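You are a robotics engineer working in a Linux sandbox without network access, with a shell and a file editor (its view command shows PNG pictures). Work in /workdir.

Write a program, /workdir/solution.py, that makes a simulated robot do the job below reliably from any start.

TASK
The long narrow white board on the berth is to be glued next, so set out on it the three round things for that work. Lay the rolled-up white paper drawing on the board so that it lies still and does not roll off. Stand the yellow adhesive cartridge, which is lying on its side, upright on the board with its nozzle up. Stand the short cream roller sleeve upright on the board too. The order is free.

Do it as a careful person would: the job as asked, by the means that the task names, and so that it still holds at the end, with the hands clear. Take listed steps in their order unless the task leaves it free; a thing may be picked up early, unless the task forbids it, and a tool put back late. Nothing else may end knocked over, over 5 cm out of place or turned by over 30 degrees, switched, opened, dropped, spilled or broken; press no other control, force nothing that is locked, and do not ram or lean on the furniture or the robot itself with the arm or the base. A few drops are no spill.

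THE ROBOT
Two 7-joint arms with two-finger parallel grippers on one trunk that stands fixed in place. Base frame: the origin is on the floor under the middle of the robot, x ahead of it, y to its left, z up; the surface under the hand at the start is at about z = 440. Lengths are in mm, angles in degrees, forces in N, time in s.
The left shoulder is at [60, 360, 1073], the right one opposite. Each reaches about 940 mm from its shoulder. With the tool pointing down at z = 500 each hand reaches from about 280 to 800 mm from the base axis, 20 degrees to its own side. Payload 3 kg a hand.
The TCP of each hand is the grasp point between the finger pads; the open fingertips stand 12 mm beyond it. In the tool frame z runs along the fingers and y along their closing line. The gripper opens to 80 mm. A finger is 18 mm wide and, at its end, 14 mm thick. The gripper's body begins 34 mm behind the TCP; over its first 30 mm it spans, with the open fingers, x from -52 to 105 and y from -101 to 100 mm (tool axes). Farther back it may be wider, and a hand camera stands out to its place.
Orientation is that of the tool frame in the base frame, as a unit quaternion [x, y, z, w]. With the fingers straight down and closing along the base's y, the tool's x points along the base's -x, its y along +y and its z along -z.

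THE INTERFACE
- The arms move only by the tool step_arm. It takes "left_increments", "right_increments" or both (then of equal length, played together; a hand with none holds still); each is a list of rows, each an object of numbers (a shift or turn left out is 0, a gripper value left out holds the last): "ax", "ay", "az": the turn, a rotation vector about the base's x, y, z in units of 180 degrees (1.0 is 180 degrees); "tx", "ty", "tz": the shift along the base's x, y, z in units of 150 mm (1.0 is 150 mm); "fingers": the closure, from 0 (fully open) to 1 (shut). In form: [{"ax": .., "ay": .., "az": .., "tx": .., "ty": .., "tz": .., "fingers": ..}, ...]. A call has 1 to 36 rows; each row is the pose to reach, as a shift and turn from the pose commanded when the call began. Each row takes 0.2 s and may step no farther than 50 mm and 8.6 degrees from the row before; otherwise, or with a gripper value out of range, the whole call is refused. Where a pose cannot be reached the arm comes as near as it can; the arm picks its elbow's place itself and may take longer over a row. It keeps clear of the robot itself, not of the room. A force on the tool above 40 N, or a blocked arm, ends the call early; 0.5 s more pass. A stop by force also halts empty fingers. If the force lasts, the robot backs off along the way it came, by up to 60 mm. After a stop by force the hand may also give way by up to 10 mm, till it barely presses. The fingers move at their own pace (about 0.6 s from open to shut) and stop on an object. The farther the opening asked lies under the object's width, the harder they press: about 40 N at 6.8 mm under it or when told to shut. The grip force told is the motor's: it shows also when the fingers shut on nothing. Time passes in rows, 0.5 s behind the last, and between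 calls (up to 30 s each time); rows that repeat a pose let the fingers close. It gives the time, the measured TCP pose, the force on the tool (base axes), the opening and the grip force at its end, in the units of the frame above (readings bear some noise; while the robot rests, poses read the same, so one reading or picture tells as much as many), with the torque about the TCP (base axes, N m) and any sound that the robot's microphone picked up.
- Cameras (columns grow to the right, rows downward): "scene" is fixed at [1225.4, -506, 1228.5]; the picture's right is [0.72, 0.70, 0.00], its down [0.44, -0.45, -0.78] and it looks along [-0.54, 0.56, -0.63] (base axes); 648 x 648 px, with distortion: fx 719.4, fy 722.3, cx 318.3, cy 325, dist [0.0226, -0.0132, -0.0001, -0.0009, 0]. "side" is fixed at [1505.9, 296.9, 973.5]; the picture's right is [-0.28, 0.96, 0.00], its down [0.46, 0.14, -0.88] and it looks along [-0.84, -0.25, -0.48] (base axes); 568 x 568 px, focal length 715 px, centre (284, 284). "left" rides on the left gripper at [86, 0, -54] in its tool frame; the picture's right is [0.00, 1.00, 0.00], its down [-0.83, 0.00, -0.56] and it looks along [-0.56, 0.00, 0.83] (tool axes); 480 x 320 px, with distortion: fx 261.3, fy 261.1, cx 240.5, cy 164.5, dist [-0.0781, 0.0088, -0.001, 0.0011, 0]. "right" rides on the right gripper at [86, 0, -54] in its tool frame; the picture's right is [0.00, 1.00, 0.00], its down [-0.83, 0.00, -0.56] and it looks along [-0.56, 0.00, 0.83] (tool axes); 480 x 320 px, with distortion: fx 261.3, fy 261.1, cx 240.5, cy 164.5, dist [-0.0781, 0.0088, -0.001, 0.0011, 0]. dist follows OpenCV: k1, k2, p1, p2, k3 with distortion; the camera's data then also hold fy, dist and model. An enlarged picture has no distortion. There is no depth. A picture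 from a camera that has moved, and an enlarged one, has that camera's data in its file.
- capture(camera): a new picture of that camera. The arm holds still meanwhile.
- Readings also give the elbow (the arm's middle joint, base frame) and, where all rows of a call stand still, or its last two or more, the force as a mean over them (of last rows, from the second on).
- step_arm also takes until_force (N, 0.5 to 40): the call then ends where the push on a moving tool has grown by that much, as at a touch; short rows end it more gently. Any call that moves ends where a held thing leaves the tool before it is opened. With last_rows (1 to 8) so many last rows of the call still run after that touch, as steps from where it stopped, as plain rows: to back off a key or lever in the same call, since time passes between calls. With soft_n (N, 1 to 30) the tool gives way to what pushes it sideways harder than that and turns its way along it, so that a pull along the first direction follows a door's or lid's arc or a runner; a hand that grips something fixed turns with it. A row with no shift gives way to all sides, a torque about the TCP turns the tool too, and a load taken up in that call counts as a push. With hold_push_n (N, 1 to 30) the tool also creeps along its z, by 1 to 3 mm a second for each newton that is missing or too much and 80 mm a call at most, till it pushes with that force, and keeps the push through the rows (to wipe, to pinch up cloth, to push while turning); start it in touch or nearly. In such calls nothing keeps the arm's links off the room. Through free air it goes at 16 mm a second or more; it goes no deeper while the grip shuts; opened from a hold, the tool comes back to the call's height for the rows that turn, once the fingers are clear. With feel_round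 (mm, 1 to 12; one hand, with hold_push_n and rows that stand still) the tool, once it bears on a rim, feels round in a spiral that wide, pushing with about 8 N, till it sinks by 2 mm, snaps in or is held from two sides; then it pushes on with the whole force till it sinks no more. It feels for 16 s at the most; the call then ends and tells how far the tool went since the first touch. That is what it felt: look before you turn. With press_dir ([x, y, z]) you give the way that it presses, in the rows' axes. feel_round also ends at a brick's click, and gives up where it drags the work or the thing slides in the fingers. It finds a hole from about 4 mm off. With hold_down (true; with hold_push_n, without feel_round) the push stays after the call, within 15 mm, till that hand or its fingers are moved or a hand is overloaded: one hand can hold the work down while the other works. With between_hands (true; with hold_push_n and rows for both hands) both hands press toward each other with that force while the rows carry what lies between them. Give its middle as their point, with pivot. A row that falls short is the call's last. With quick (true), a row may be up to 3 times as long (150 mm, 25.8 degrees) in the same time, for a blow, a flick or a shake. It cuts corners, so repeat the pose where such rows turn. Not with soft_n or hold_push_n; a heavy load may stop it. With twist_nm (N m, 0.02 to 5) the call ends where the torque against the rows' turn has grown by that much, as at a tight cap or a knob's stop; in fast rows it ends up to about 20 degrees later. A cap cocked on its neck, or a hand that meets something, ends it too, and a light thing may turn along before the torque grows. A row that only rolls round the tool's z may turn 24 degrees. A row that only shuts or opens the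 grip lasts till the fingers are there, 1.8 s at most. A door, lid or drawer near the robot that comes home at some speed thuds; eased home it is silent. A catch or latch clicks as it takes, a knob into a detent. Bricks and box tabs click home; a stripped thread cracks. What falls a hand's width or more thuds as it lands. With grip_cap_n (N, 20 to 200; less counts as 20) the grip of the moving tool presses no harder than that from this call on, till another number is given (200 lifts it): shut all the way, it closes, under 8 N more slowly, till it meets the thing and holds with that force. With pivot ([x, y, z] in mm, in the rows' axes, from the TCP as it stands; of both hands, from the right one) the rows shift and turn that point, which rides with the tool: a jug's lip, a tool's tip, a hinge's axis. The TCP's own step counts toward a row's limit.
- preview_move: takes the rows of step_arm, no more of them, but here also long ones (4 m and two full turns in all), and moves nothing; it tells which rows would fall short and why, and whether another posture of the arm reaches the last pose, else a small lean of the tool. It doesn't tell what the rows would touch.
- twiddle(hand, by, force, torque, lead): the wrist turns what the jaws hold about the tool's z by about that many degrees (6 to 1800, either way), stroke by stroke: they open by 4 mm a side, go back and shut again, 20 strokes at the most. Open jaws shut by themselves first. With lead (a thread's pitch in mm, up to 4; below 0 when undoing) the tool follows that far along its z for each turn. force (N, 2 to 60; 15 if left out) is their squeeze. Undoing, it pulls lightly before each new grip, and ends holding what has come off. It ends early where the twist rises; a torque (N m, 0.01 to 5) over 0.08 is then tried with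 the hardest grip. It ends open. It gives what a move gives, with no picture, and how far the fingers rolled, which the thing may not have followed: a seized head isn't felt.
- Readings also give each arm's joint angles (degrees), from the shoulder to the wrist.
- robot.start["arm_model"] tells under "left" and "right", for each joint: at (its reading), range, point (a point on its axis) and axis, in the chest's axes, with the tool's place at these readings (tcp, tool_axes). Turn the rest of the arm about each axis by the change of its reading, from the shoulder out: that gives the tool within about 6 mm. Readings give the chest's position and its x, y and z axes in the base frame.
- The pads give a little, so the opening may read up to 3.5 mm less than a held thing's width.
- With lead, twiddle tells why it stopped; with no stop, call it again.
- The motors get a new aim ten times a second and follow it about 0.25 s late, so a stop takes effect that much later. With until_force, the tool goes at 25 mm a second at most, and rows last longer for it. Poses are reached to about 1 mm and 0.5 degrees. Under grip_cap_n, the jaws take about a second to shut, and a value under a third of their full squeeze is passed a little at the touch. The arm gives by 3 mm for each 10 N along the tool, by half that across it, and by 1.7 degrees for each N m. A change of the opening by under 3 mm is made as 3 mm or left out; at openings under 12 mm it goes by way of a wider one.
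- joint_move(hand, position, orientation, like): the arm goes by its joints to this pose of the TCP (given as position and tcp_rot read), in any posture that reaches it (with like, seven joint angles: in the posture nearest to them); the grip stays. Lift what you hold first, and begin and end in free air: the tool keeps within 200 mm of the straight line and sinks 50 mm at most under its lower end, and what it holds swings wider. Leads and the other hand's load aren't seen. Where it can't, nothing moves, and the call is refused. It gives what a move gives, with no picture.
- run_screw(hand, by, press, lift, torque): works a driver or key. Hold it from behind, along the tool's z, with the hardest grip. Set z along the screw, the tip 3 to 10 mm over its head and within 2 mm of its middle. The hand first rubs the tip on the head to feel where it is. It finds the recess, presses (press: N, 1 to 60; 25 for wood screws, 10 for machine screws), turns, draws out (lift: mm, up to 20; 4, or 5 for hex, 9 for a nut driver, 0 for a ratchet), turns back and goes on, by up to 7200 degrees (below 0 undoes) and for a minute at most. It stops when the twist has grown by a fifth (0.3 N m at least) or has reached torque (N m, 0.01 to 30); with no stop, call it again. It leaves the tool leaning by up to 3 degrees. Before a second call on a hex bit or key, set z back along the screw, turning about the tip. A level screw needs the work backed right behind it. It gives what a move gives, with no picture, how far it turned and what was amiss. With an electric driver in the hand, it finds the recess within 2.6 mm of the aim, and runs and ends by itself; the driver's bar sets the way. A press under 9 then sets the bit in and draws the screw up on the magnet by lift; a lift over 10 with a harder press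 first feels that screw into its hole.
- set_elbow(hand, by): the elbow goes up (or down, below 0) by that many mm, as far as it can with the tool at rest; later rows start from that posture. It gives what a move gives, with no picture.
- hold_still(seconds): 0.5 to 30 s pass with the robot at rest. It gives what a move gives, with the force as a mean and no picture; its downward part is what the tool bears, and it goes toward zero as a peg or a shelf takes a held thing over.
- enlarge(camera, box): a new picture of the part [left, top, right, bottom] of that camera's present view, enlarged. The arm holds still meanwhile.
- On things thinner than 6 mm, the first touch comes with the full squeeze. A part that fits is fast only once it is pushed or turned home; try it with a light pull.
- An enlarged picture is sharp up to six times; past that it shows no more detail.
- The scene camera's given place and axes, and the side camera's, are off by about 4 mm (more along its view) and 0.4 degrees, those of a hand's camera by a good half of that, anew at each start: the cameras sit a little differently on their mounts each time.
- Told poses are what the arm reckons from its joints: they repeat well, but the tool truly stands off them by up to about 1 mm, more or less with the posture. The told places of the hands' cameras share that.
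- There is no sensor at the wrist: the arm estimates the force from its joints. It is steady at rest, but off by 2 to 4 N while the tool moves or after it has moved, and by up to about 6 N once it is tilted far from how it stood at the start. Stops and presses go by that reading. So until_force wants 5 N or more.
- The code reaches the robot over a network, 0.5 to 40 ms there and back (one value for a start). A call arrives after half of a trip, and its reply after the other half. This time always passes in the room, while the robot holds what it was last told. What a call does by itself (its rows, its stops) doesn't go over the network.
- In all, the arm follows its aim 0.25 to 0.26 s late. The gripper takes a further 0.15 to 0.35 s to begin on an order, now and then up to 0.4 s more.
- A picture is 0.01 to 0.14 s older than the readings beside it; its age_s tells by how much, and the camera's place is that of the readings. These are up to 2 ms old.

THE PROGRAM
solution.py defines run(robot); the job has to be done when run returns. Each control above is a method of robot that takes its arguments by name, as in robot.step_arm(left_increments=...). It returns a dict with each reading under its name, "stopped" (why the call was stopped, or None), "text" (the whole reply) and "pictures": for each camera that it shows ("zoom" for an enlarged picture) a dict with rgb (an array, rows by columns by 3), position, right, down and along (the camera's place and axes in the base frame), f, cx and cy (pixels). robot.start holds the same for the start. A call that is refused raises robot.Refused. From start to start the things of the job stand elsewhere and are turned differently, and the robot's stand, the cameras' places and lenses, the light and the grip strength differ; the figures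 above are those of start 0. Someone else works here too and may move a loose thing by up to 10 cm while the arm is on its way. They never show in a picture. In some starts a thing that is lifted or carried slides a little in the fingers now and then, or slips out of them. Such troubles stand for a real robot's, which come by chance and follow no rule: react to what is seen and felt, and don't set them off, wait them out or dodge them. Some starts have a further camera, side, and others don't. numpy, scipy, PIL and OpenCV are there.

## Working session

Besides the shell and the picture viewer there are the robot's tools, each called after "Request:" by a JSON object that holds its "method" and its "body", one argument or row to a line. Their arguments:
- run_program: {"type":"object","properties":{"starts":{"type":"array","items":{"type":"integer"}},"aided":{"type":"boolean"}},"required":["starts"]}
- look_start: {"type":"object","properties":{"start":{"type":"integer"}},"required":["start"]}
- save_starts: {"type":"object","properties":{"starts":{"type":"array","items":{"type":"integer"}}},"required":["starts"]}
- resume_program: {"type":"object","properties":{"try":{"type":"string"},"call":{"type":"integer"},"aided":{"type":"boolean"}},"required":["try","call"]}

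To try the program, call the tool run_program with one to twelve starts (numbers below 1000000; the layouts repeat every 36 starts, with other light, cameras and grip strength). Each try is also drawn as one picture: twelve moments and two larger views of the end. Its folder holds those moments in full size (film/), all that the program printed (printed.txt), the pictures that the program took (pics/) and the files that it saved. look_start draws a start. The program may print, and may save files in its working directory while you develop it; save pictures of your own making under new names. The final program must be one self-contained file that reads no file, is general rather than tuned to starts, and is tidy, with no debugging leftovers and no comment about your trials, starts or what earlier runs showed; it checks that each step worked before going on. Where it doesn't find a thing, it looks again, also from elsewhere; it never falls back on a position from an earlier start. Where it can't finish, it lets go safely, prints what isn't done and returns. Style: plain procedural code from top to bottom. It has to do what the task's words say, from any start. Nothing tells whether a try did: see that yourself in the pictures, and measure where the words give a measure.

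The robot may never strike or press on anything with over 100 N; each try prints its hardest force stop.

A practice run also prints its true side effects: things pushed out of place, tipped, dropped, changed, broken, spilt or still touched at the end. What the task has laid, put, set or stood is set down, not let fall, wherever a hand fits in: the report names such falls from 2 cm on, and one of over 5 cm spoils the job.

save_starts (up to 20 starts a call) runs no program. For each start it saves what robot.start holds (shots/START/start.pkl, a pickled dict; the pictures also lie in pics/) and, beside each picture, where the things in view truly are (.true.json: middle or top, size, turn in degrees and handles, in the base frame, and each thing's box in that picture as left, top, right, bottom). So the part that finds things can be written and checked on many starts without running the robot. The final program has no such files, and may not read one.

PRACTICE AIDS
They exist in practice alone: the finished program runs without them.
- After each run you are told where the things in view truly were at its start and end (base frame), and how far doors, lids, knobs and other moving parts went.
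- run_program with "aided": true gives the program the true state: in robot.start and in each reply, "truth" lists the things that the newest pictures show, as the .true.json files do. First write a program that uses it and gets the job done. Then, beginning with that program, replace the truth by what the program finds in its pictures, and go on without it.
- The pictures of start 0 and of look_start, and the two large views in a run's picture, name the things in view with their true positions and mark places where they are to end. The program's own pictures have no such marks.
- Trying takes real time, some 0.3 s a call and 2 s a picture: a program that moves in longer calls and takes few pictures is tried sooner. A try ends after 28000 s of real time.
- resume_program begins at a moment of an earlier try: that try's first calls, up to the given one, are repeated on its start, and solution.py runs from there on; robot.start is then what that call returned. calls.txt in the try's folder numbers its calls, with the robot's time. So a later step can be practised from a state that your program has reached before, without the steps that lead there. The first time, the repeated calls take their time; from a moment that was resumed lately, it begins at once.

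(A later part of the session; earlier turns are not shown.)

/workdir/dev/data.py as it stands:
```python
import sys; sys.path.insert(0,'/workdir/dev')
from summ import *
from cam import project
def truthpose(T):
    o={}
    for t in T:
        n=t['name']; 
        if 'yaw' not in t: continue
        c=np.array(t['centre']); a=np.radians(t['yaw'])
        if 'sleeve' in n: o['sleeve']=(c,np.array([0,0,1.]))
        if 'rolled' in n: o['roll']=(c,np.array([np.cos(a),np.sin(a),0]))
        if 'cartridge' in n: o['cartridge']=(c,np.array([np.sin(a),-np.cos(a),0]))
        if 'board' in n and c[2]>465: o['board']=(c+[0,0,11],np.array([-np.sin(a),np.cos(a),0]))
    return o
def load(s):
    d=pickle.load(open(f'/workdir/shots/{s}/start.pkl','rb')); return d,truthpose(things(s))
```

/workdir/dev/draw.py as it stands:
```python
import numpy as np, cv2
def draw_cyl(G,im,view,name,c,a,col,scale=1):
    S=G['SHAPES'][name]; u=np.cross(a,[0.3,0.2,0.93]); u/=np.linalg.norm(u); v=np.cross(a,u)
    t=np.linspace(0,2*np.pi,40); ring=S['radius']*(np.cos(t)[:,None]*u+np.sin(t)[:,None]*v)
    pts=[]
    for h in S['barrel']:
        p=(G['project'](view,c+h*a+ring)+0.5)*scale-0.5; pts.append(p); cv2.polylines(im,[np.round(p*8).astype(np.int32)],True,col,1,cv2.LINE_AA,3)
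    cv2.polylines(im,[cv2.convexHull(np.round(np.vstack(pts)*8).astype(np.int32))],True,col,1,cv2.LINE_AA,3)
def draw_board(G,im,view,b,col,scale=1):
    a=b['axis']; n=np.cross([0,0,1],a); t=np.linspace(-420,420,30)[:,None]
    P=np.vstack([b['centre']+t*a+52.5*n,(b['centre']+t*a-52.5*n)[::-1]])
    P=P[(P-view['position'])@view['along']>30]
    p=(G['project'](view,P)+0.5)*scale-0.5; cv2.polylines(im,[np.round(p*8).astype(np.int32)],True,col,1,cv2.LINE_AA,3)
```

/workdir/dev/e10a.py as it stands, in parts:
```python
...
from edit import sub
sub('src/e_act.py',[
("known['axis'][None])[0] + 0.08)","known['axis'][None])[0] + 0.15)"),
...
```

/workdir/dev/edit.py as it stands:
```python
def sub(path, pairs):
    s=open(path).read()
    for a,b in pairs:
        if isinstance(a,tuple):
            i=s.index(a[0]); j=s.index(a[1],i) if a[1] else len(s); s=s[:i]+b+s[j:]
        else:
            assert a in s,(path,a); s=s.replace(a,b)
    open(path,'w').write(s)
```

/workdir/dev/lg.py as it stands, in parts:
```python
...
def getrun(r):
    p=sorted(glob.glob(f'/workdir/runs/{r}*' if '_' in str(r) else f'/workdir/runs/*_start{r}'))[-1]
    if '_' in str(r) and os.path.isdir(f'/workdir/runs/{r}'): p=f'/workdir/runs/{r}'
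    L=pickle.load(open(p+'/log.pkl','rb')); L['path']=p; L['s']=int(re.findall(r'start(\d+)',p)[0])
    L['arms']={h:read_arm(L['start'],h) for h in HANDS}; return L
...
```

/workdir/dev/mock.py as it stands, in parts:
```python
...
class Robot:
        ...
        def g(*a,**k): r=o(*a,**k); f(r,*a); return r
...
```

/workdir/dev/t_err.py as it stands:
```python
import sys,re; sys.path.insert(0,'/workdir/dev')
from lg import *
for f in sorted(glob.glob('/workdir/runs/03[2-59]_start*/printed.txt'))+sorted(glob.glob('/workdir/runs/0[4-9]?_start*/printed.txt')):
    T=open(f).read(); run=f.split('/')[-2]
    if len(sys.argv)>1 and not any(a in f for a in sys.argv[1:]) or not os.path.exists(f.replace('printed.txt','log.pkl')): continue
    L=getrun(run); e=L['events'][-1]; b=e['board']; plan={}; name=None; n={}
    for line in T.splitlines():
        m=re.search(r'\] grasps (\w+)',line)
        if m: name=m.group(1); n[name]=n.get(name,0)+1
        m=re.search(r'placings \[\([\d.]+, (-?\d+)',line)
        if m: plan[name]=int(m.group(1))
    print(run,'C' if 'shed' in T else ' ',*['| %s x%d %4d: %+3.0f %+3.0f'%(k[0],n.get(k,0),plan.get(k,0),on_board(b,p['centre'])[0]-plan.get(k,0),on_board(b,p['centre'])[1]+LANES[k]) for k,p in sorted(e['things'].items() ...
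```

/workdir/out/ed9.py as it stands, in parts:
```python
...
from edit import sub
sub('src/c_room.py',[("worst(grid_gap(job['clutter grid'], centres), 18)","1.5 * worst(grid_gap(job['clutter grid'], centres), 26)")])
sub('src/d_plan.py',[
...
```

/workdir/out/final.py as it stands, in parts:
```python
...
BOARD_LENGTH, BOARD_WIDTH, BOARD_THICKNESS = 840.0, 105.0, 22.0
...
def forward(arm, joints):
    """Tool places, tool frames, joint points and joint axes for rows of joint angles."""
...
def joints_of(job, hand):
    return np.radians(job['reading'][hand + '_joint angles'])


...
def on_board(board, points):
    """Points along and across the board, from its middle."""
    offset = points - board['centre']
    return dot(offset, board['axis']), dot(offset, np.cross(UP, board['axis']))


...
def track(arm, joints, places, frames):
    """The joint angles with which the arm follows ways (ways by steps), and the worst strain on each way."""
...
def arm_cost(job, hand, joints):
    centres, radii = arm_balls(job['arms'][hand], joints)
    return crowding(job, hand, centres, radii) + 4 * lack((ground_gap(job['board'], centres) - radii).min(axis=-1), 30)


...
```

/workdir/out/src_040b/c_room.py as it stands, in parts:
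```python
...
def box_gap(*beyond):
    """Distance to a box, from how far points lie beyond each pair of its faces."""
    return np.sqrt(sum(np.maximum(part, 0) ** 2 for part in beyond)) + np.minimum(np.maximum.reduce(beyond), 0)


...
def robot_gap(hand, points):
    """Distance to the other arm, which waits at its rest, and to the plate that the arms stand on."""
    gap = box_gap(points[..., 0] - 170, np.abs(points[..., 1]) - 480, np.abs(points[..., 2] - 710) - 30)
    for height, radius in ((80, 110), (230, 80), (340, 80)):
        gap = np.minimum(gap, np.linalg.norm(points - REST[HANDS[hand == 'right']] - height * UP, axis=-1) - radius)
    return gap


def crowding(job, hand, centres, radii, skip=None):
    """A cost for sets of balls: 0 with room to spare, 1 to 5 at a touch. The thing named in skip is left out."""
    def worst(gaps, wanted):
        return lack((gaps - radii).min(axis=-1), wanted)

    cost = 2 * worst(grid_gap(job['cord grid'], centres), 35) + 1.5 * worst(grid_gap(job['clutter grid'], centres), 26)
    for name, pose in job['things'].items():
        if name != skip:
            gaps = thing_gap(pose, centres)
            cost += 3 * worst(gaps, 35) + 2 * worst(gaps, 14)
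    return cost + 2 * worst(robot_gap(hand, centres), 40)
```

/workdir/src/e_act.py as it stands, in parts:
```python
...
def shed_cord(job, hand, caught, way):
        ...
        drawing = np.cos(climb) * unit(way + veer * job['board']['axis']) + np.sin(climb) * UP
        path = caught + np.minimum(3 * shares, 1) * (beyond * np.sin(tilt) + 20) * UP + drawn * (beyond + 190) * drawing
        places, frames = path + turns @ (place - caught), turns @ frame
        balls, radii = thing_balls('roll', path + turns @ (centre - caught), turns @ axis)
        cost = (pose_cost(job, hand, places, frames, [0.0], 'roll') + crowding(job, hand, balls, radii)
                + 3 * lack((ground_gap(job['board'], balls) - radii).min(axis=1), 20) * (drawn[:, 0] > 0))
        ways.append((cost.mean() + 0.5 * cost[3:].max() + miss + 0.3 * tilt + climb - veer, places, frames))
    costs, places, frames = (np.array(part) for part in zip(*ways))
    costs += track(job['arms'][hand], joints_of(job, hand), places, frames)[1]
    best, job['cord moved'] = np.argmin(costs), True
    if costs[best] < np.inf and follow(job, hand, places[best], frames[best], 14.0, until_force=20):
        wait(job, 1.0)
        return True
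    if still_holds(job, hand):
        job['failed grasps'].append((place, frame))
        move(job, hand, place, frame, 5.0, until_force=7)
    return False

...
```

```bash
cd /workdir && python3 dev/t_err.py 041_ 042_; grep -v " route" runs/042_start437/printed.txt | cut -c1-190 | sed -n '/grasps roll/,$p' | head -50
```

```text
041_start301   | c x1 -276:  -0  -1 | r x1  254:  -6  -3 | s x1 -196:  -1  -6
041_start404 C | c x1 -386:  +3  +2 | r x2 -236:  +1  -4 | s x1 -326:  -1  -0
041_start414 C | c x1 -386:  -1  -0 | r x1 -236:  -3  -0 | s x1 -326:  +0  +3
041_start419 C | c x2 -386:  +6  -4 | r x2 -226:  -5  -4 | s x1 -326:  -2  -5
041_start425 C | c x1 -386:  -2  +3 | r x1 -226:  -7  +2 | s x1 -326:  -0  +2
042_start433   | c x1 -386:  +2  -2 | r x1 -206:  +3  -2 | s x1 -316:  -1  -3
042_start435   | c x1 -386:  -2  +5 | r x1 -206:  -4  +2 | s x1 -316:  +0  +1
042_start437 C | c x1 -386:  +3  -1 | r x2 -236:  -4  +3 | s x1 -326:  -4  +3
042_start438   | c x1 -376:  +1  -4 | r x1 -196:  +1  -4 | s x1 -306:  -0  -4
042_start439 C | c x1 -386:  +2  -1 | r x1 -236:  +0  -1 | s x1 -326:  -1  -0
042_start441   | c x1 -386:  -1  -4 | r x2 -196:  +2  +4 | s x1 -316:  -3  -0
042_start442   | c x1 -386:  -0  +1 | r x2 -196:  -4  +1 | s x1 -316:  -3  -0
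042_start443   | c x1 -386:  +2  +1 | r x1 -196:  +1  -1 | s x1 -316:  -1  -2
042_start444   | c x1 -386:  +0  +4 | r x1 -206:  +1  -4 | s x1 -316:  -1  -1
042_start446   | c x1 -386:  +2  +1 | r x1 -206:  +5  +4 | s x1 -316:  +3  -0
042_start448   | c x1 -386:  -5  +2 | r x1 -206:  -1  -3 | s x1 -316:  -2  -1
[128|376] grasps roll [('r', 1.56, [40, 0, 2], [0.0, -0.1, -1.0], [0.2, -1.0, 0.1]), ('r', 2.4, [20, 0, 5], [0.2, 0.1, -1.0], [-0.2, 1.0, 0.1])]
[133|387]  send r 16 [422, -351, 591] z [0.0, -0.1, -1.0] e1 q [12, 56, -12, 141, -23, -17, -72] w 54.3 g 0 F [0, 1, 1] 
[133|389] locate roll [29] roll_ [430, -395, 456] ax[-0.07, 1.0, 0.0] m0.75 
[136|393]  send r 7 [427, -356, 517] z [0.0, 0.0, -1.0] e1 q [6, 69, -8, 130, -23, -20, -70] w 54.3 g 0 F [1, 1, -1] 
[136|395] locate roll [30] roll_ [429, -393, 456] ax[-0.06, 1.0, 0.0] m0.66 
[139|400]  send r 12 [426, -353, 460] z [0.0, 0.0, -1.0] e1 q [6, 79, -7, 120, -22, -20, -69] w 54.3 g 0 F [0, 0, 0] 
[141|404]  send r 3 [426, -353, 460] z [0.0, 0.0, -1.0] e0 q [6, 79, -7, 120, -22, -20, -69] w 30.1 g 20 F [0, 0, 0] 
[149|429]  send r 15 [448, -390, 573] z [0.1, 0.6, -0.8] e15 q [-74, 79, 33, 128, -37, 13, -102] w 30.1 g 20 F [0, 1, -1] stopped in row 14 (right hand): the arm was blocked (upper arm on so
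[152|441]  send r 17 [437, -372, 517] z [0.0, 0.4, -0.9] e1 q [-37, 73, 13, 125, -35, -10, -86] w 30.1 g 20 F [1, 1, 0] 
[156|457]  send r 17 [426, -353, 459] z [0.0, 0.0, -1.0] e0 q [4, 79, -5, 120, -15, -20, -76] w 30.1 g 19 F [1, 0, 2] 
[156|457] shed False [435, -498, 458] [0.45, 0.89, 0.0]
[158|462]  send r 3 [426, -353, 459] z [0.0, 0.0, -1.0] e0 q [4, 79, -5, 120, -15, -20, -76] w 54.1 g 0 F [1, 1, 0] 
[160|466]  send r 6 [425, -353, 529] z [0.0, 0.0, -1.0] e1 q [5, 66, -6, 132, -16, -19, -76] w 54.1 g 0 F [0, 1, 0] 
[166|480]  send r 16 [420, -140, 950] z [-0.2, -0.0, -1.0] e0 q [27, -5, 2, 143, 7, 54, 25] w 54.1 g 0 F [0, 1, -1] 
[168|494] locate roll [31, 32, 33, 34] roll_ [427, -398, 459] ax[-0.07, 1.0, -0.03] m0.76 
[168|495] locate sleeve [31, 32, 33, 34] sleeve^ [321, 141, 534] ax[0.0, 0.0, 1.0] m0.77 
[168|496] locate cartridge [31, 32, 33, 34] cartridge^ [271, 94, 600] ax[0.0, 0.0, 1.0] m0.58 
[168|496] grasps roll [('r', 2.92, [20, 0, 5], [0.2, 0.2, -1.0], [-0.1, 1.0, 0.1]), ('r', 3.68, [0, 0, 2], [0.0, -0.2, -1.0], [0.1, -1.0, 0.2])]
[177|513]  send r 17 [407, -438, 588] z [0.2, 0.2, -1.0] e1 q [-41, 61, 18, 144, 7, -27, 47] w 54.1 g 0 F [1, 1, 0] 
[177|515] locate roll [35] roll_ [426, -395, 457] ax[-0.06, 1.0, -0.01] m0.80 
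[179|519]  send r 7 [417, -426, 518] z [0.2, 0.2, -1.0] e0 q [-38, 74, 17, 132, 6, -28, 46] w 54.1 g 0 F [0, 0, 0] 
[179|520] locate roll [36] roll_ [426, -396, 457] ax[-0.07, 1.0, -0.01] m0.80 
[183|527]  send r 13 [428, -418, 461] z [0.2, 0.2, -1.0] e2 q [-37, 84, 16, 121, 5, -26, 46] w 53.9 g 0 F [1, 0, 1] stopped in row 13 (right hand): the force on the tool changed by as much a
[184|529]  send r 1 [428, -417, 461] z [0.2, 0.2, -1.0] e2 q [-37, 84, 16, 121, 5, -26, 45] w 53.9 g 0 F [0, 2, 0] stopped in row 1 (right hand): the force on the tool changed by as much as 
[186|534]  send r 3 [428, -417, 460] z [0.2, 0.2, -1.0] e0 q [-37, 84, 16, 121, 5, -26, 45] w 30.4 g 19 F [0, 2, 0] 
[192|553]  send r 13 [463, -422, 522] z [0.4, 0.5, -0.8] e0 q [-73, 87, 33, 125, -1, -8, 46] w 30.4 g 19 F [-1, 0, 0] 
[199|574]  send r 13 [576, -284, 540] z [0.4, 0.5, -0.8] e0 q [-48, 91, 41, 114, 9, -16, 56] w 30.4 g 18 F [0, 0, 0] 
[201|577] shed True [434, -500, 459] [0.45, 0.89, 0.0]
[201|577] placings [(0.85, -236, [-0.2, -0.0, -1.0], [-1.0, -0.1, 0.2]), (9.26, -226, [0.2, 0.0, -1.0], [1.0, 0.1, 0.2])]
[206|593]  send r 15 [555, -148, 518] z [-0.3, 0.1, -1.0] e1 q [6, 74, 14, 94, -8, 27, 54] w 30.4 g 19 F [0, 0, -1] 
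[210|602]  send r 14 [439, 100, 542] z [-0.2, -0.0, -1.0] e1 q [33, 74, 16, 87, -20, 29, 53] w 30.4 g 18 F [0, 1, -2] 
[212|612]  send r 3 [440, 99, 520] z [-0.2, -0.0, -1.0] e1 q [34, 78, 15, 84, -20, 29, 52] w 30.4 g 18 F [1, 1, 0] 
[214|618]  send r 13 [439, 100, 505] z [-0.2, -0.0, -1.0] e17 q [34, 81, 15, 81, -20, 29, 51] w 30.4 g 18 F [1, 1, 0] stopped in row 8 (right hand): the force on the tool changed by as much 
[215|621]  send r 7 [439, 100, 505] z [-0.2, -0.0, -1.0] e17 q [34, 81, 15, 81, -20, 29, 51] w 30.4 g 19 F [1, 1, 0] stopped in row 2 (right hand): the force on the tool changed by as much a
[216|624]  send r 3 [439, 99, 505] z [-0.2, -0.0, -1.0] e1 q [34, 81, 15, 81, -20, 29, 51] w 37.4 g 0 F [1, 2, 0] 
[218|626]  send r 3 [439, 99, 505] z [-0.2, -0.0, -1.0] e0 q [34, 81, 15, 81, -20, 29, 51] w 54.3 g 0 F [1, 2, 0] 
[219|628]  send r 6 [451, 100, 573] z [-0.2, -0.0, -1.0] e1 q [32, 70, 16, 90, -19, 31, 51] w 54.3 g 0 F [0, 0, -1] 
[221|640] locate roll [39, 40, 41, 42] roll_ [415, 100, 500] ax[-1.0, -0.08, 0.0] m0.64 
[221|641] locate sleeve [39, 40, 41, 42] sleeve^ [320, 142, 534] ax[0.0, 0.0, 1.0] m0.68 
[221|642] locate cartridge [39, 40, 41, 42] cartridge^ [270, 101, 600] ax[0.0, 0.0, 1.0] m0.61 
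[231|654]  send r 15 [420, -140, 950] z [-0.2, 0.0, -1.0] e0 q [-8, -7, 38, 142, 12, 54, 21] w 54.3 g 0 F [1, 1, -1] 
[238|664]  send r 15 [464, -106, 505] z [-0.0, -0.0, -1.0] e0 q [33, 71, 0, 112, 5, -3, 28] w 0.2 g 0 F [1, 2, 0] 
[242|669]  send r 17 [465, -107, 455] z [-0.0, -0.0, -1.0] e1 q [33, 80, 0, 103, 5, -3, 28] w 0.2 g 0 F [0, 1, -1] 
[246|673]  send r 18 [552, -100, 455] z [-0.0, -0.0, -1.0] e0 q [29, 84, -1, 87, 4, 10, 25] w 0.2 g 0 F [0, 1, 0] 
[250|680]  send r 17 [634, -94, 455] z [-0.0, -0.0, -1.0] e1 q [26, 92, -1, 64, 3, 24, 23] w 0.2 g 0 F [0, 2, -1] 
[253|687]  send r 10 [583, -97, 515] z [0.0, -0.0, -1.0] e1 q [28, 75, -1, 92, 4, 14, 24] w 80.1 g 0 F [1, 1, -1] 
[258|696]  send r 15 [419, -141, 949] z [-0.2, 0.0, -1.0] e1 q [24, -6, 5, 143, 8, 53, 24] w 80.1 g 0 F [1, 1, -1] 
[261|705] locate roll [43, 44, 45, 46] roll_ [415, 100, 500] ax[-1.0, -0.05, -0.0] m0.65 
[261|706] locate sleeve [43, 44, 45, 46] sleeve^ [321, 142, 534] ax[0.0, 0.0, 1.0] m0.75 
[261|707] locate cartridge [43, 44, 45, 46] cartridge^ [272, 96, 600] ax[0.0, 0.0, 1.0] m0.54 
```

View /workdir/runs/042_start437/film.png

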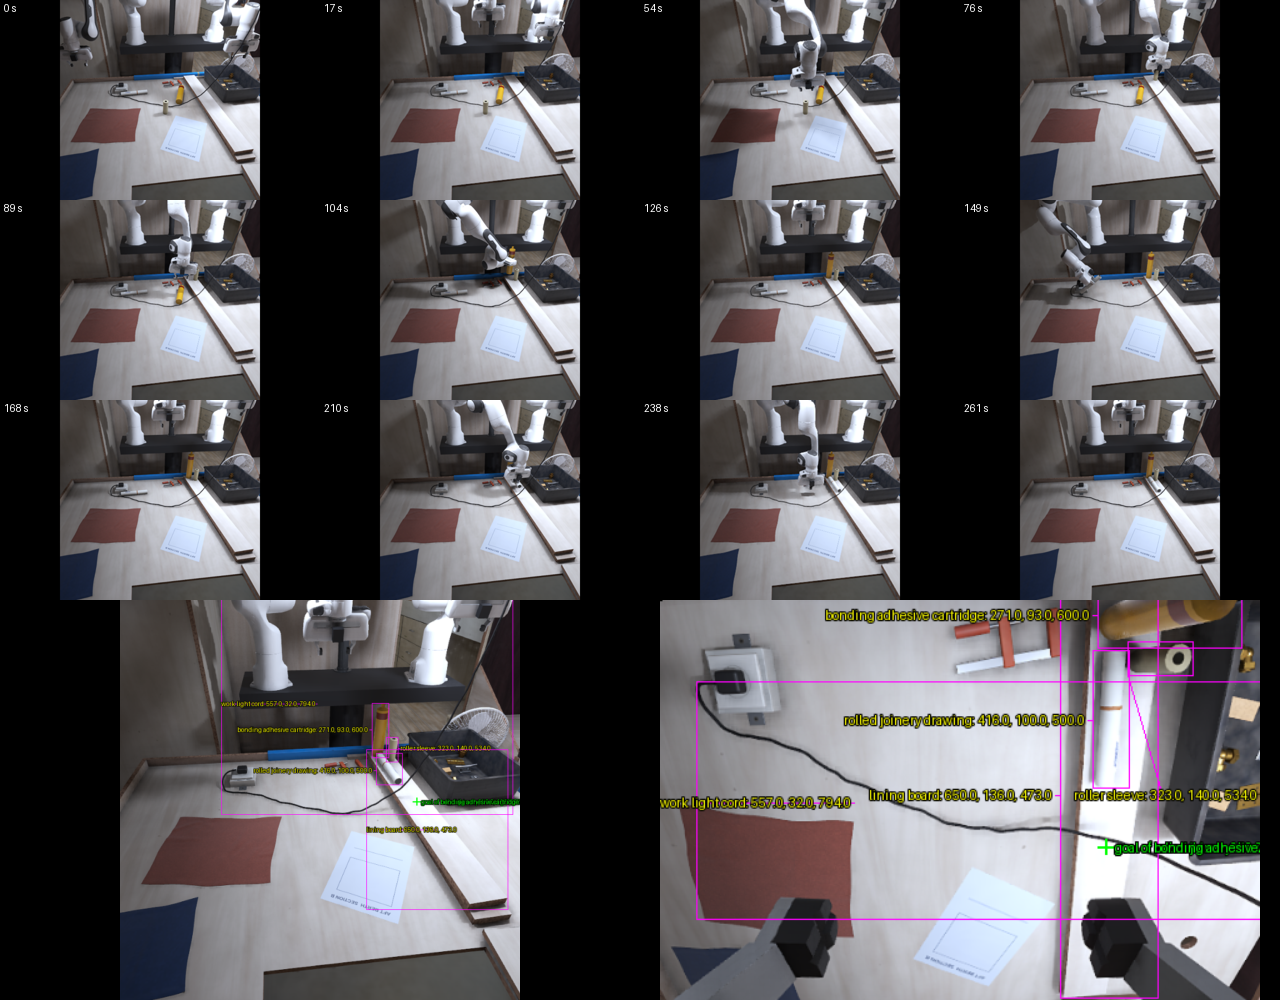

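```bash
cd /workdir && grep -c "blocked" runs/*/printed.txt | grep -v ":0"; grep -h "blocked" runs/0[3-4]*/printed.txt | cut -c1-220; grep -n "blocked" runs/042_start437/calls.txt; ls runs/042_start437/film; python3 - <<'EOF'
import sys; sys.path.insert(0,'/workdir/dev')
from lg import *
L=getrun('042_start437'); arm=L['arms']['right']
for q in ([-74,79,33,128,-37,13,-102],[-73,87,33,125,-1,-8,46],[-48,91,41,114,9,-16,56]):
    tcp,tool,pts,ax=forward(arm,np.radians([q]))
    print(q,tcp.round(),pts[0].round().tolist())
print(np.degrees(arm['range']).round())
EOF
```

```text
runs/031_start162/printed.txt:1
runs/034_start149/printed.txt:1
runs/035_start378/printed.txt:1
runs/042_start437/printed.txt:1
[141|482]  send r 17 [530, -352, 567] z [0.0, 0.7, -0.8] e15 q [-65, 86, 39, 114, -36, 21, -98] w 30.4 g 21 F [-1, 2, -4] stopped in row 15 (right hand): the arm was blocked (upper arm on something outside); the 
[144|362]  send r 15 [442, -380, 563] z [0.0, 0.6, -0.8] e26 q [-75, 82, 32, 125, -57, 15, -86] w 30.3 g 20 F [0, 2, -2] stopped in row 13 (right hand): the arm was blocked (upper arm on something outside); the 
[154|499]  send r 18 [529, -368, 564] z [0.2, 0.8, -0.6] e8 q [-64, 84, 39, 114, 13, 20, 34] w 30.6 g 18 F [-3, -1, 1] stopped in row 17 (right hand): the arm was blocked; the commanded pose is now the measure
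[149|429]  send r 15 [448, -390, 573] z [0.1, 0.6, -0.8] e15 q [-74, 79, 33, 128, -37, 13, -102] w 30.1 g 20 F [0, 1, -1] stopped in row 14 (right hand): the arm was blocked (upper arm on something outside); the 
00_0s.png
01_17s.png
02_54s.png
03_76s.png
04_89s.png
05_104s.png
06_126s.png
07_149s.png
08_168s.png
09_210s.png
10_238s.png
11_261s.png
[-74, 79, 33, 128, -37, 13, -102] [[ 444. -385.  573.]] [[60.0, -360.0, 1073.0], [60.0, -360.0, 1073.0], [145.0, -658.0, 1133.0], [192.0, -658.0, 1065.0], [346.0, -498.0, 742.0], [346.0, -498.0, 742.0], [438.0, -451.0, 649.0]]
[-73, 87, 33, 125, -1, -8, 46] [[ 461. -422.  522.]] [[60.0, -360.0, 1073.0], [60.0, -360.0, 1073.0], [152.0, -662.0, 1089.0], [196.0, -652.0, 1020.0], [345.0, -464.0, 709.0], [345.0, -464.0, 709.0], [427.0, -476.0, 598.0]]
[-48, 91, 41, 114, 9, -16, 56] [[ 570. -281.  538.]] [[60.0, -360.0, 1073.0], [60.0, -360.0, 1073.0], [271.0, -595.0, 1067.0], [311.0, -558.0, 1005.0], [441.0, -325.0, 717.0], [441.0, -325.0, 717.0], [534.0, -334.0, 615.0]]
[[-164.  164.]
 [ -99.   99.]
 [-164.  164.]
 [   6.  174.]
 [-164.  164.]
 [ -33.  179.]
 [-209.  119.]]
```

```bash
cd /workdir && python3 - <<'EOF'
import cv2,numpy as np
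ims=[cv2.imread('runs/042_start437/film/07_149s.png'),cv2.imread('runs/042_start437/film/00_0s.png')]
print([i.shape for i in ims])
import glob
ims+= [cv2.imread(f) for f in sorted(glob.glob('runs/042_start437/pics/*scene.png'))[:1]]
h=min(i.shape[0] for i in ims)
cv2.imwrite('out/a.png',np.hstack([cv2.resize(i,(int(i.shape[1]*560/i.shape[0]),560)) for i in ims]))
EOF
python3 - <<'EOF'
import sys; sys.path.insert(0,'/workdir/dev')
from lg import *
for r,q in (('031_start162',[-65,86,39,114,-36,21,-98]),('034_start149',[-75,82,32,125,-57,15,-86]),('035_start378',[-64,84,39,114,13,20,34]),('042_start437',[-74,79,33,128,-37,13,-102])):
    L=getrun(r); arm=L['arms']['right']; b=L['events'][-1]['board']
    tcp,tool,pts,ax=forward(arm,np.radians([q]))
    print(r,b['centre'].round(),pts[0,2].round(),pts[0,3].round(),ax[0,3].round(2))
EOF
```

```text
[(400, 640, 3), (400, 640, 3)]
031_start162 [703. 135. 484.] [ 193. -646. 1095.] [ 242. -628. 1031.] [0.69 0.37 0.63]
034_start149 [653. 136. 484.] [ 141. -662. 1117.] [ 186. -660. 1048.] [0.8  0.29 0.52]
035_start378 [700. 134. 484.] [ 198. -642. 1106.] [ 247. -626. 1042.] [0.67 0.4  0.63]
042_start437 [652. 140. 484.] [ 145. -658. 1133.] [ 192. -658. 1065.] [0.78 0.33 0.53]
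```

View /workdir/out/a.png

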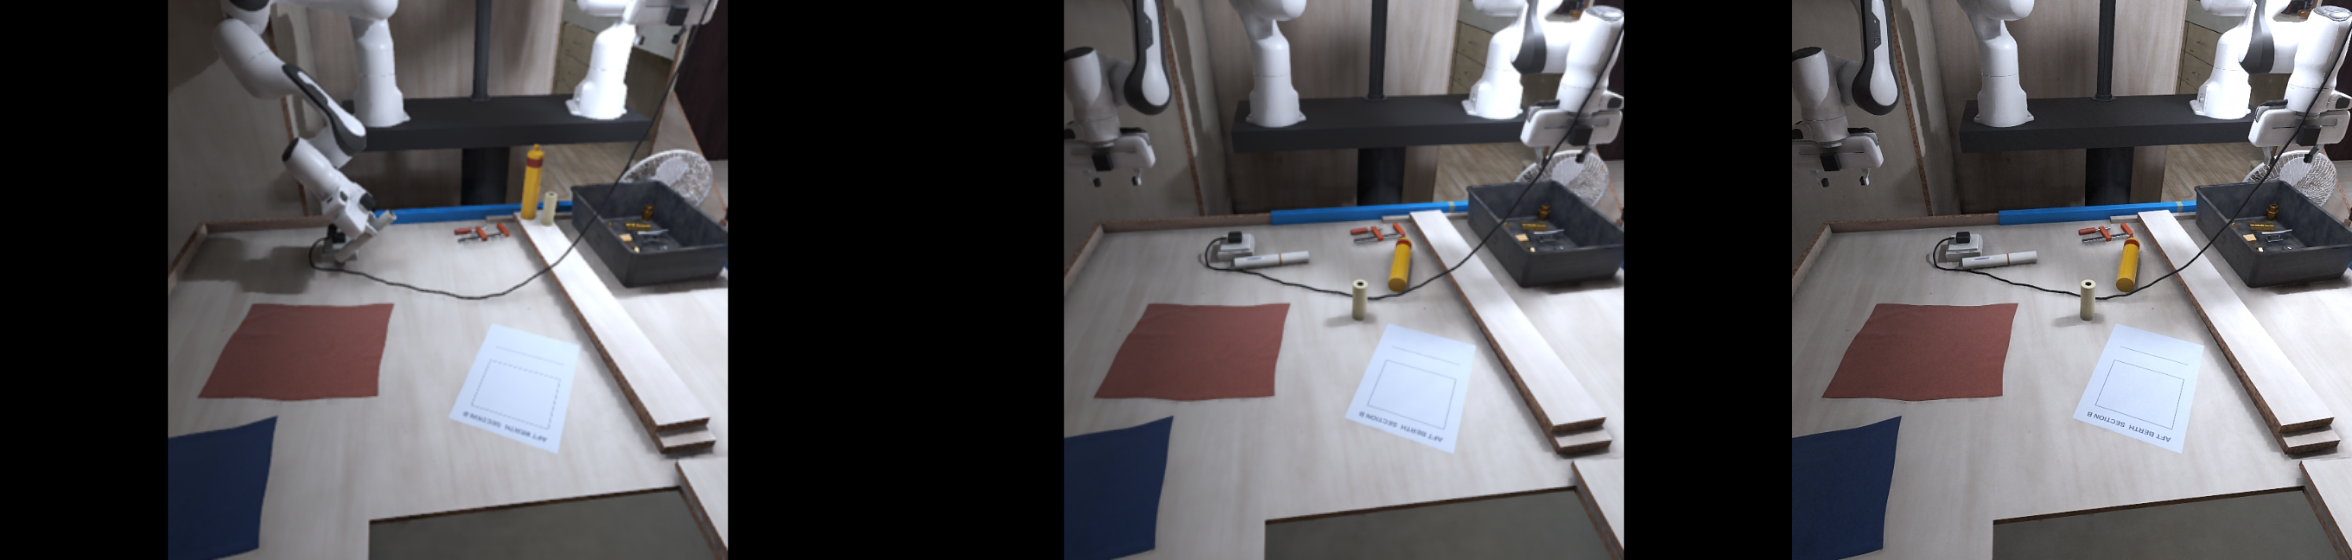

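```bash
cd /workdir && cat dev/mockall.sh; wc -l dev/mock*.py; sed -n 1,200p dev/mock.py | cut -c1-220 | head -150
```

```text
#!/bin/bash
cd /workdir; m=$1; shift
a=(); b=(); i=0; for s in "$@"; do if ((i++%2)); then b+=($s); else a+=($s); fi; done
python3 dev/mock.py $m ${a[@]} > out/m1.txt 2>&1 & python3 dev/mock.py $m ${b[@]} > out/m2.txt 2>&1; wait; cat out/m1.txt out/m2.txt | sort -n
80 dev/mock.py
"""Kinematic mock: real survey (room maps), true things of any layout, no pictures."""
import sys; sys.path.insert(0,'/workdir/dev')
import os; os.environ['OPENBLAS_NUM_THREADS']='1'
import lg
from lg import *
G=vars(lg)
SURVEYS={(650,186):['009_start0','009_start17'],(700,136):['009_start7','009_start43','009_start11','009_start9'],(399,591):['009_start13'],(700,186):['009_start14'],(650,136):['009_start32','009_start34']}
class Robot:
    Refused=KeyboardInterrupt
    def __init__(s,job,boxes): s.job=job; s.gaps={}; s.boxes=boxes; s.rows=0; s.thing=None; s.margin=99; s.start=dict(pictures={}); s.short=0
    def hold_still(s,**k): return s.job['reading']
    def joint_move(s,hand,position,orientation,like):
        r=dict(s.job['reading']); q,_=settle(s.job['arms'][hand],np.radians([like]),np.array([position]),Rotation.from_quat([orientation]).as_matrix()); r[hand+'_joint angles']=np.degrees(q[0]).tolist(); return r
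    def step_arm(s,**k):
        job=s.job; hand='left' if 'left_increments' in k else 'right'; arm=job['arms'][hand]; r=dict(job['reading']); r['stopped']=None
        p0,F0=pose_of(job,hand); q=joints_of(job,hand)[None]
        for row in k[hand+'_increments']:
            p=p0+150*np.array([row[c] for c in('tx','ty','tz')]); F=turn(np.pi*np.array([row[c] for c in('ax','ay','az')]))@F0
            for _ in range(5): q,e=joint_step(arm,q,p,F); q=np.clip(q,*arm['range'].T)
            if e[0]>6 and os.environ.get('SH'): print('short',hand,s.thing,bool(job['held']),np.round(p),round(e[0]),np.round(np.degrees(q[0])))
            s.short=max(s.short,e[0]); s.margin=min(s.margin,np.degrees(np.minimum(q-arm['range'][:,0],arm['range'][:,1]-q).min()))
            tp,tF,_,_=forward(arm,q); s.rows+=1
            if 'fingers' in row: r[hand+'_gripper_width']=max(80*(1-row['fingers']),2*SHAPES[s.thing]['radius']-2 if s.thing else 0)
            r[hand+'_position']=tp[0].tolist(); r[hand+'_tcp_rot']=Rotation.from_matrix(tF[0]).as_quat().tolist(); r[hand+'_joint angles']=np.degrees(q[0]).tolist()
            j=dict(job,reading=r); c,R=whole_arm_balls(j,hand)
            if job['held']:
                hc,ha=held_pose(j,hand); tc,tR=thing_balls(job['held']['name'],hc,ha)
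                if (ground_gap(job['board'],tc)-tR).min()>20 or on_board(job['board'],hc)[1]>-40: c,R=np.vstack([c,tc]),np.r_[R,tR]
            g=dict(cord=(np.linalg.norm(c[:,None]-job['cord'],axis=2).min(1)-R-3).min())
            for n,t in job['things'].items():
                if n!=s.thing: g['things']=min(g.get('things',999),(thing_gap(t,c)-R).min())
            al,ac=on_board(s.tb,c)
            for n,(a0,a1,c0,c1,z) in s.boxes.items(): g[n]=(box_gap(np.abs(al-(a0+a1)/2)-(a1-a0)/2,np.abs(ac-(c0+c1)/2)-(c1-c0)/2,c[:,2]-z)-R).min()
            for n,v in g.items():
                if v<s.gaps.get(n,(999,))[0]: s.gaps[n]=(v,(s.thing or 'P')[0]+('+' if job['held'] else '-')+(f'{np.round(tp[0]).astype(int).tolist()}' if v<3 else ''))
            if k.get('until_force')==5 and job['held'] and hc[2]<=goal_centres(job,s.thing,0.)[2]+0.5: r['stopped']='touch'; break
        return r
def trial(s,verbose=False,mod=None):
    real=sorted(glob.glob(f'/workdir/runs/02[25]_start{s}')+glob.glob(f'/workdir/runs/03[1-9]_start{s}')) if s>107 and s<1000 else []
    T=load({20:56,24:60,29:1001}.get(s%36,s%36) if real else s)[1]; bc=tuple(np.round(T['board'][0][:2]).astype(int)); key=bc if bc in SURVEYS or real else (bc[0],136)
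    own=[real[0].split('/')[-1]] if real else [n for n in SURVEYS[key] if n.endswith(f'start{s}')]
    L=getrun(own[0] if own else SURVEYS[key][s%len(SURVEYS[key])]); e=[e for e in L['events'] if e['kind']=='stock'][-1]
    job=getjob(L,e); job['reading']=L.get('end') or L['views'][e['views'][-1]]['reading']; job.update({'failed grasps':[],'camera shifts':{}}); job['reading']=dict(job['reading'],left_grip_force=9,right_grip_force=9)
    b=job['board']=dict(job['board']); b['axis']=b['axis']*np.sign(b['axis']@b['centre'])
    d=np.r_[np.array(bc)-key,0]; oc=G.setdefault('_oc',G['cord_crossing'])
    G['cord_crossing']=lambda job,c,a:oc(job,T['roll'][0]-d,T['roll'][1])
    map_room(job,[getview(L,i) for i in e['views']]); G['cord_crossing']=oc
    b['centre']=b['centre']+d; job['cord']=job['cord']+d
    for g in('cord grid','clutter grid'): job[g]=np.roll(job[g],int(d[1]/10),axis=1)
    def tp(k): c,a=T[k]; return resting_pose(job,k,k=='sleeve',np.r_[c[:2],np.arctan2(a[1],a[0]),0.])
    job['things']={k:tp(k) for k in SHAPES}
    if mod: mod(job)
    R=job['robot']=Robot(job,dict(crate=(-385,-15,122,400,565),rail=(-515,-485,-540,500,500),clamp=(-420,-310,-250,-90,460),socket=(-395,-295,-665,-565,462),plug=(-364,-324,-635,-591,503))); R.tb=dict(centre=T['board'][0
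    G['take_views']=lambda *a,**k:[]; G['locate']=lambda job,name,views:job['things'].get(name); G['fit_hold']=lambda *a:1; G['locate_board']=lambda *a:False
    out=[]; t0=time.time()
    def spy(n,f):
        o=G.setdefault('_o_'+n,G[n])
        def g(*a,**k): r=o(*a,**k); f(r,*a); return r
        G[n]=g
    rd=lambda v:np.round(v,1).tolist()
    spy('plan_route',lambda r,job,goal:out.append(f'r{r[2]:.1f}'))
    spy('choose_grasps',lambda r,job,name:out.append(f"| {name[0].upper()} {r[0]['hand'][0]}{r[0]['cost']:.1f}"+(f" h{rd(r[0]['hold']['centre'])} z{rd(r[0]['frame'][:,2])} x{rd(r[0]['frame'][:,0])}" if verbose else '') i
    spy('choose_placings',lambda r,job,hand:out.append(f"@{on_board(job['board'],r[0]['centre'])[0]:.0f} {r[0]['cost']:.1f}"+(f" z{rd(r[0]['frame'][:,2])} x{rd(r[0]['frame'][:,0])}" if verbose else '') if r else '@none')
    spy('shed_cord',lambda r,*a:out.append(f"shed{r}z{rd(pose_of(job,a[1])[1][:,2])}"))
    def nd(r,job,name):
        out.append('NUDGE'); p=job['things'][name]; w=unit(np.cross(UP,p['axis'])); w*=np.sign(w@b['axis']); job['things'][name]=resting_pose(job,name,False,p['row']+np.r_[85*w[:2],0,0])
    spy('nudge',nd)
    for name in job['things']: weigh_up(job,name)
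    for name in sorted(SHAPES,key=lambda name:name=='roll' and job['caught']):
        for _ in range(3):
            if name in job['things'] and not is_set_out(job,name):
                R.thing=name; G['set_out'](job,name,_+1)
                if verbose=='j': out.append(str([np.round(np.degrees(joints_of(job,h))).astype(int).tolist() for h in HANDS]))
    R.thing=None
    for h in HANDS: park(job,h)
    if job.get('cord moved'): out.append('| PUSH'); R.thing=None; g0=dict(R.gaps); push_cord_back(job); R.gaps.update({k:v for k,v in g0.items() if k=='cord'})
    print(f'{s:2d}',''.join('Y' if is_set_out(job,k) else 'n' for k in SHAPES),*out,'||',*[f'{k[:4]}{v[0]:.0f}{v[1]}' for k,v in R.gaps.items() if v[0]<25],f'mg{R.margin:.0f} sh{R.short:.0f} rows{R.rows} {time.time()-t0:
    return job
if __name__=='__main__':
    for s in sys.argv[2:]: trial(int(s),dict(v=True,q=False,j='j')[sys.argv[1]])
```

```bash
cd /workdir && cat > dev/t_elbow.py <<'EOF'
import sys,re; sys.path.insert(0,'/workdir/dev')
from lg import *
for f in sorted(glob.glob('/workdir/runs/0[3-9]?_start*/printed.txt')):
    T=open(f).read(); run=f.split('/')[-2]
    if len(sys.argv)>1 and not any(a in f for a in sys.argv[1:]) or not os.path.exists(f.replace('printed.txt','log.pkl')): continue
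    try: L=getrun(run)
    except Exception: continue
    b=L['events'][-1]['board']; 
    if not b: continue
    worst=None
    for m in re.finditer(r'send (\w) .* q (\[[^\]]*\]).*',T):
        h='right' if m.group(1)=='r' else 'left'; q=eval(m.group(2))
        pts=forward(L['arms'][h],np.radians([q]))[2][0]
        e=pts[2]; al,ac=on_board(b,e)
        # true wall edge about (board.x-500, board.y-850)
        if b['axis'][0]>0.9 and h=='right':
            d=np.hypot(max(e[0]-(b['centre'][0]-490),0),max(e[1]-(b['centre'][1]-850),0))
            if worst is None or d<worst[0]: worst=(d,q,e.round(),'BLOCK' if 'blocked' in m.group(0) else '')
    if worst and worst[0]<190: print(run,L['s']%36,'%.0f'%worst[0],*worst[1:],'shed' if 'shed' in T else '')
EOF
python3 dev/t_elbow.py
```

```text
031_start162 18 69 [-65, 86, 39, 114, -36, 21, -98] [ 193. -646. 1095.] BLOCK shed
032_start152 8 166 [-42, 75, 30, 106, -21, 26, -99] [ 287. -564. 1155.]  shed
033_start184 4 182 [-45, 73, 28, 118, 16, 15, 40] [ 274. -574. 1165.]  shed
033_start188 8 169 [-42, 75, 31, 108, -23, 26, -96] [ 287. -564. 1155.]  shed
034_start149 5 52 [-75, 82, 32, 125, -57, 15, -86] [ 141. -662. 1117.] BLOCK shed
034_start151 7 125 [-50, 86, 41, 113, -32, 10, -89] [ 263. -602. 1095.]  shed
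035_start362 2 162 [-43, 85, 39, 107, -4, 11, -110] [ 290. -575. 1101.]  shed
035_start378 18 73 [-64, 84, 39, 114, 13, 20, 34] [ 198. -642. 1106.] BLOCK shed
035_start380 20 166 [-67, 40, 98, 141, -37, 63, 59] [ 139. -547. 1315.]  shed
042_start437 5 49 [-73, 87, 33, 125, -1, -8, 46] [ 152. -662. 1089.]  shed
```

```bash
cd /workdir && python3 - <<'EOF'
import sys; sys.path.insert(0,'/workdir/dev')
from edit import sub
sub('dev/mock.py',[("            for n,v in g.items():\n","""            el=forward(arm,q)[2][0,2]; tb=s.tb['centre']
            if hand=='right' and s.tb['axis'][0]>0.9: g['wall']=np.hypot(max(el[0]-tb[0]+490,0),max(el[1]-tb[1]+850,0))-75-50
            for n,v in g.items():
""")])
EOF
time dev/mockall.sh q 5 18 7 2 8 4 | cut -c1-330
```

```text
 2 YYY | S r1.0 r0.2 @-326 1.0 r0.5 | C r1.9 r0.2 @-386 1.4 r0.7 r0.3 | R r2.3 r0.3 shedTruez[0.2, 0.7, -0.7] @-236 2.3 r0.4 r0.5 | PUSH r0.3 r0.3 || cord15r+ thin15r+ plug19r- mg0 sh0 rows450 37s
 4 YYY | S r0.8 r0.1 @-326 0.8 r0.5 | C r2.1 r0.2 @-386 1.4 r0.4 r0.3 | R r0.4 r0.3 shedTruez[-0.0, 0.5, -0.9] @-226 0.1 r0.4 r0.5 | PUSH r0.3 r0.3 || cord23r+ thin15r+ plug-4r-[386, -379, 458] mg6 sh0 rows417 43s
 5 YYY | S r0.8 r0.2 @-326 0.8 r0.5 | C r1.9 r0.2 @-386 1.5 r0.5 r0.3 | R r3.2 r0.3 shedTruez[0.2, 0.7, -0.7] @-236 1.1 r0.5 r0.3 | PUSH r0.3 r0.3 || cord16r+ thin15r+ sock23r+ wall-73r+[455, -392, 576] mg7 sh0 rows403 41s
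 7 YYY | S r1.0 r0.1 @-326 1.0 r0.5 | C r2.3 r0.2 @-386 1.5 r0.6 r0.3 | R r2.3 r0.3 shedTruez[0.1, 0.5, -0.9] @-236 1.8 r0.4 r0.3 | PUSH r0.3 r0.3 || cord14r+ thin15r+ mg2 sh0 rows415 40s
 8 YYY | S r1.1 r0.1 @-326 1.1 r0.5 | C r2.4 r0.2 @-386 1.5 r0.8 r0.3 | R r2.8 r0.3 shedTruez[0.3, 0.4, -0.9] @-236 1.8 r0.4 r0.3 | PUSH r0.3 r0.3 || cord14r- thin15r+ sock3r+[545, -381, 547] mg0 sh27 rows430 41s
18 YYY | S r1.7 r0.4 @-326 1.1 r0.4 | C r2.0 r0.2 @-386 1.4 r0.7 r0.3 | R r3.6 r0.3 shedTruez[0.1, 0.5, -0.9] @-236 1.6 r0.4 r0.3 | PUSH r0.3 r0.3 || cord17r+ thin15r+ mg0 sh0 rows415 31s
real	2m9.478s
user	3m58.807s
sys	0m0.959s
```

```bash
cd /workdir && cat > dev/e10b.py <<'EOF'
import sys; sys.path.insert(0,'/workdir/dev')
from edit import sub
sub('src/c_room.py',[
("def crowding(",'''def wall_gap(board, points):
    """Distance to the room beside the robot, short of the berth. No picture maps it, so it counts as wall."""
    return box_gap(on_board(board, points)[0] + BOARD_LENGTH / 2 + 70, 680 - np.hypot(points[..., 0], points[..., 1]))


def crowding('''),
("    return cost + 2 * worst(robot_gap(hand, centres), 40)","    return cost + 2 * worst(robot_gap(hand, centres), 40) + 2 * worst(wall_gap(job['board'], centres), 30)"),
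])
sub('src/e_act.py',[
("""    costs += track(job['arms'][hand], joints_of(job, hand), places, frames)[1]
""","""    tracked, strained = track(job['arms'][hand], joints_of(job, hand), places, frames)
    costs += strained + arm_cost(job, hand, tracked.reshape(-1, 7)).reshape(len(ways), -1).max(axis=1)
"""),
])
EOF
python3 dev/e10b.py; dev/mockall.sh v 5 149 162 378 437 151 | sed 's/.*| R/R/' | cut -c1-330
```

```text
                           ~~~~~^^^^^^^^^^^^^^^^^^^^^^^^^^^^^^^^^^^^^^^^^^^^^^^^
                  ~~~~^^^^^^^^^^^^^^^^^^^^^^^^^^^^^^^^^^^^^^
      ~~~~^^^^^^^^^^^^^^^^^^^^^^^^^^^^^^^^^^^^^^^^^^^^^^^^^^^^^
    T=load({20:56,24:60,29:1001}.get(s%36,s%36) if real else s)[1]; bc=tuple(np.round(T['board'][0][:2]).astype(int)); key=bc if bc in SURVEYS or real else (bc[0],136)
    d=pickle.load(open(f'/workdir/shots/{s}/start.pkl','rb')); return d,truthpose(things(s))
    for s in sys.argv[2:]: trial(int(s),dict(v=True,q=False,j='j')[sys.argv[1]])
  File "/workdir/dev/data.py", line 16, in load
  File "/workdir/dev/mock.py", line 42, in trial
  File "/workdir/dev/mock.py", line 82, in <module>
FileNotFoundError: [Errno 2] No such file or directory: '/workdir/shots/437/start.pkl'
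Traceback (most recent call last):
R r3.2 h[40.0, 0.0, 2.0] z[0.0, -0.0, -1.0] x[0.1, -1.0, 0.0] r0.3 shedTruez[0.1, 0.5, -0.9] @-236 0.9 z[-0.0, -0.0, -1.0] x[-1.0, -0.1, 0.0] r0.4 r0.4 | PUSH r0.3 r0.3 || cord14r+ thin15r+ sock23r+ wall20r+ mg7 sh0 rows397 34s
R r1.5 h[40.0, 0.0, 2.0] z[0.0, -0.0, -1.0] x[0.1, -1.0, 0.0] r0.3 shedTruez[0.1, 0.5, -0.9] @-236 0.6 z[-0.0, -0.0, -1.0] x[-1.0, -0.1, 0.0] r0.4 r0.4 | PUSH r0.3 r0.3 || cord21r+ thin15r+ sock25r+ wall19r+ mg8 sh0 rows388 33s
R r2.2 h[40.0, 0.0, 2.0] z[0.0, -0.0, -1.0] x[0.4, -0.9, 0.0] r0.3 shedTruez[0.1, 0.5, -0.9] @-236 1.8 z[-0.0, -0.0, -1.0] x[-1.0, -0.1, 0.0] r0.4 r0.3 | PUSH r0.3 r0.3 || cord15r+ thin15r+ mg1 sh0 rows416 28s
R r1.2 h[60.0, 0.0, 2.0] z[-0.0, -0.0, -1.0] x[0.2, -1.0, 0.0] r0.3 shedTruez[0.2, 0.5, -0.9] @-236 0.1 z[-0.0, 0.0, -1.0] x[-1.0, -0.1, 0.0] r0.4 r0.4 | PUSH r0.3 r0.3 || cord18r+ thin15r+ mg0 sh93 rows418 28s
R r4.1 h[40.0, 0.0, 2.0] z[-0.0, -0.0, -1.0] x[0.2, -1.0, 0.0] r0.3 shedTruez[0.1, 0.5, -0.9] @-236 1.8 z[-0.0, 0.0, -1.0] x[-1.0, -0.1, 0.0] r0.4 r0.3 | PUSH r0.3 r0.3 || cord18r+ thin15r+ mg0 sh5 rows425 33s
```

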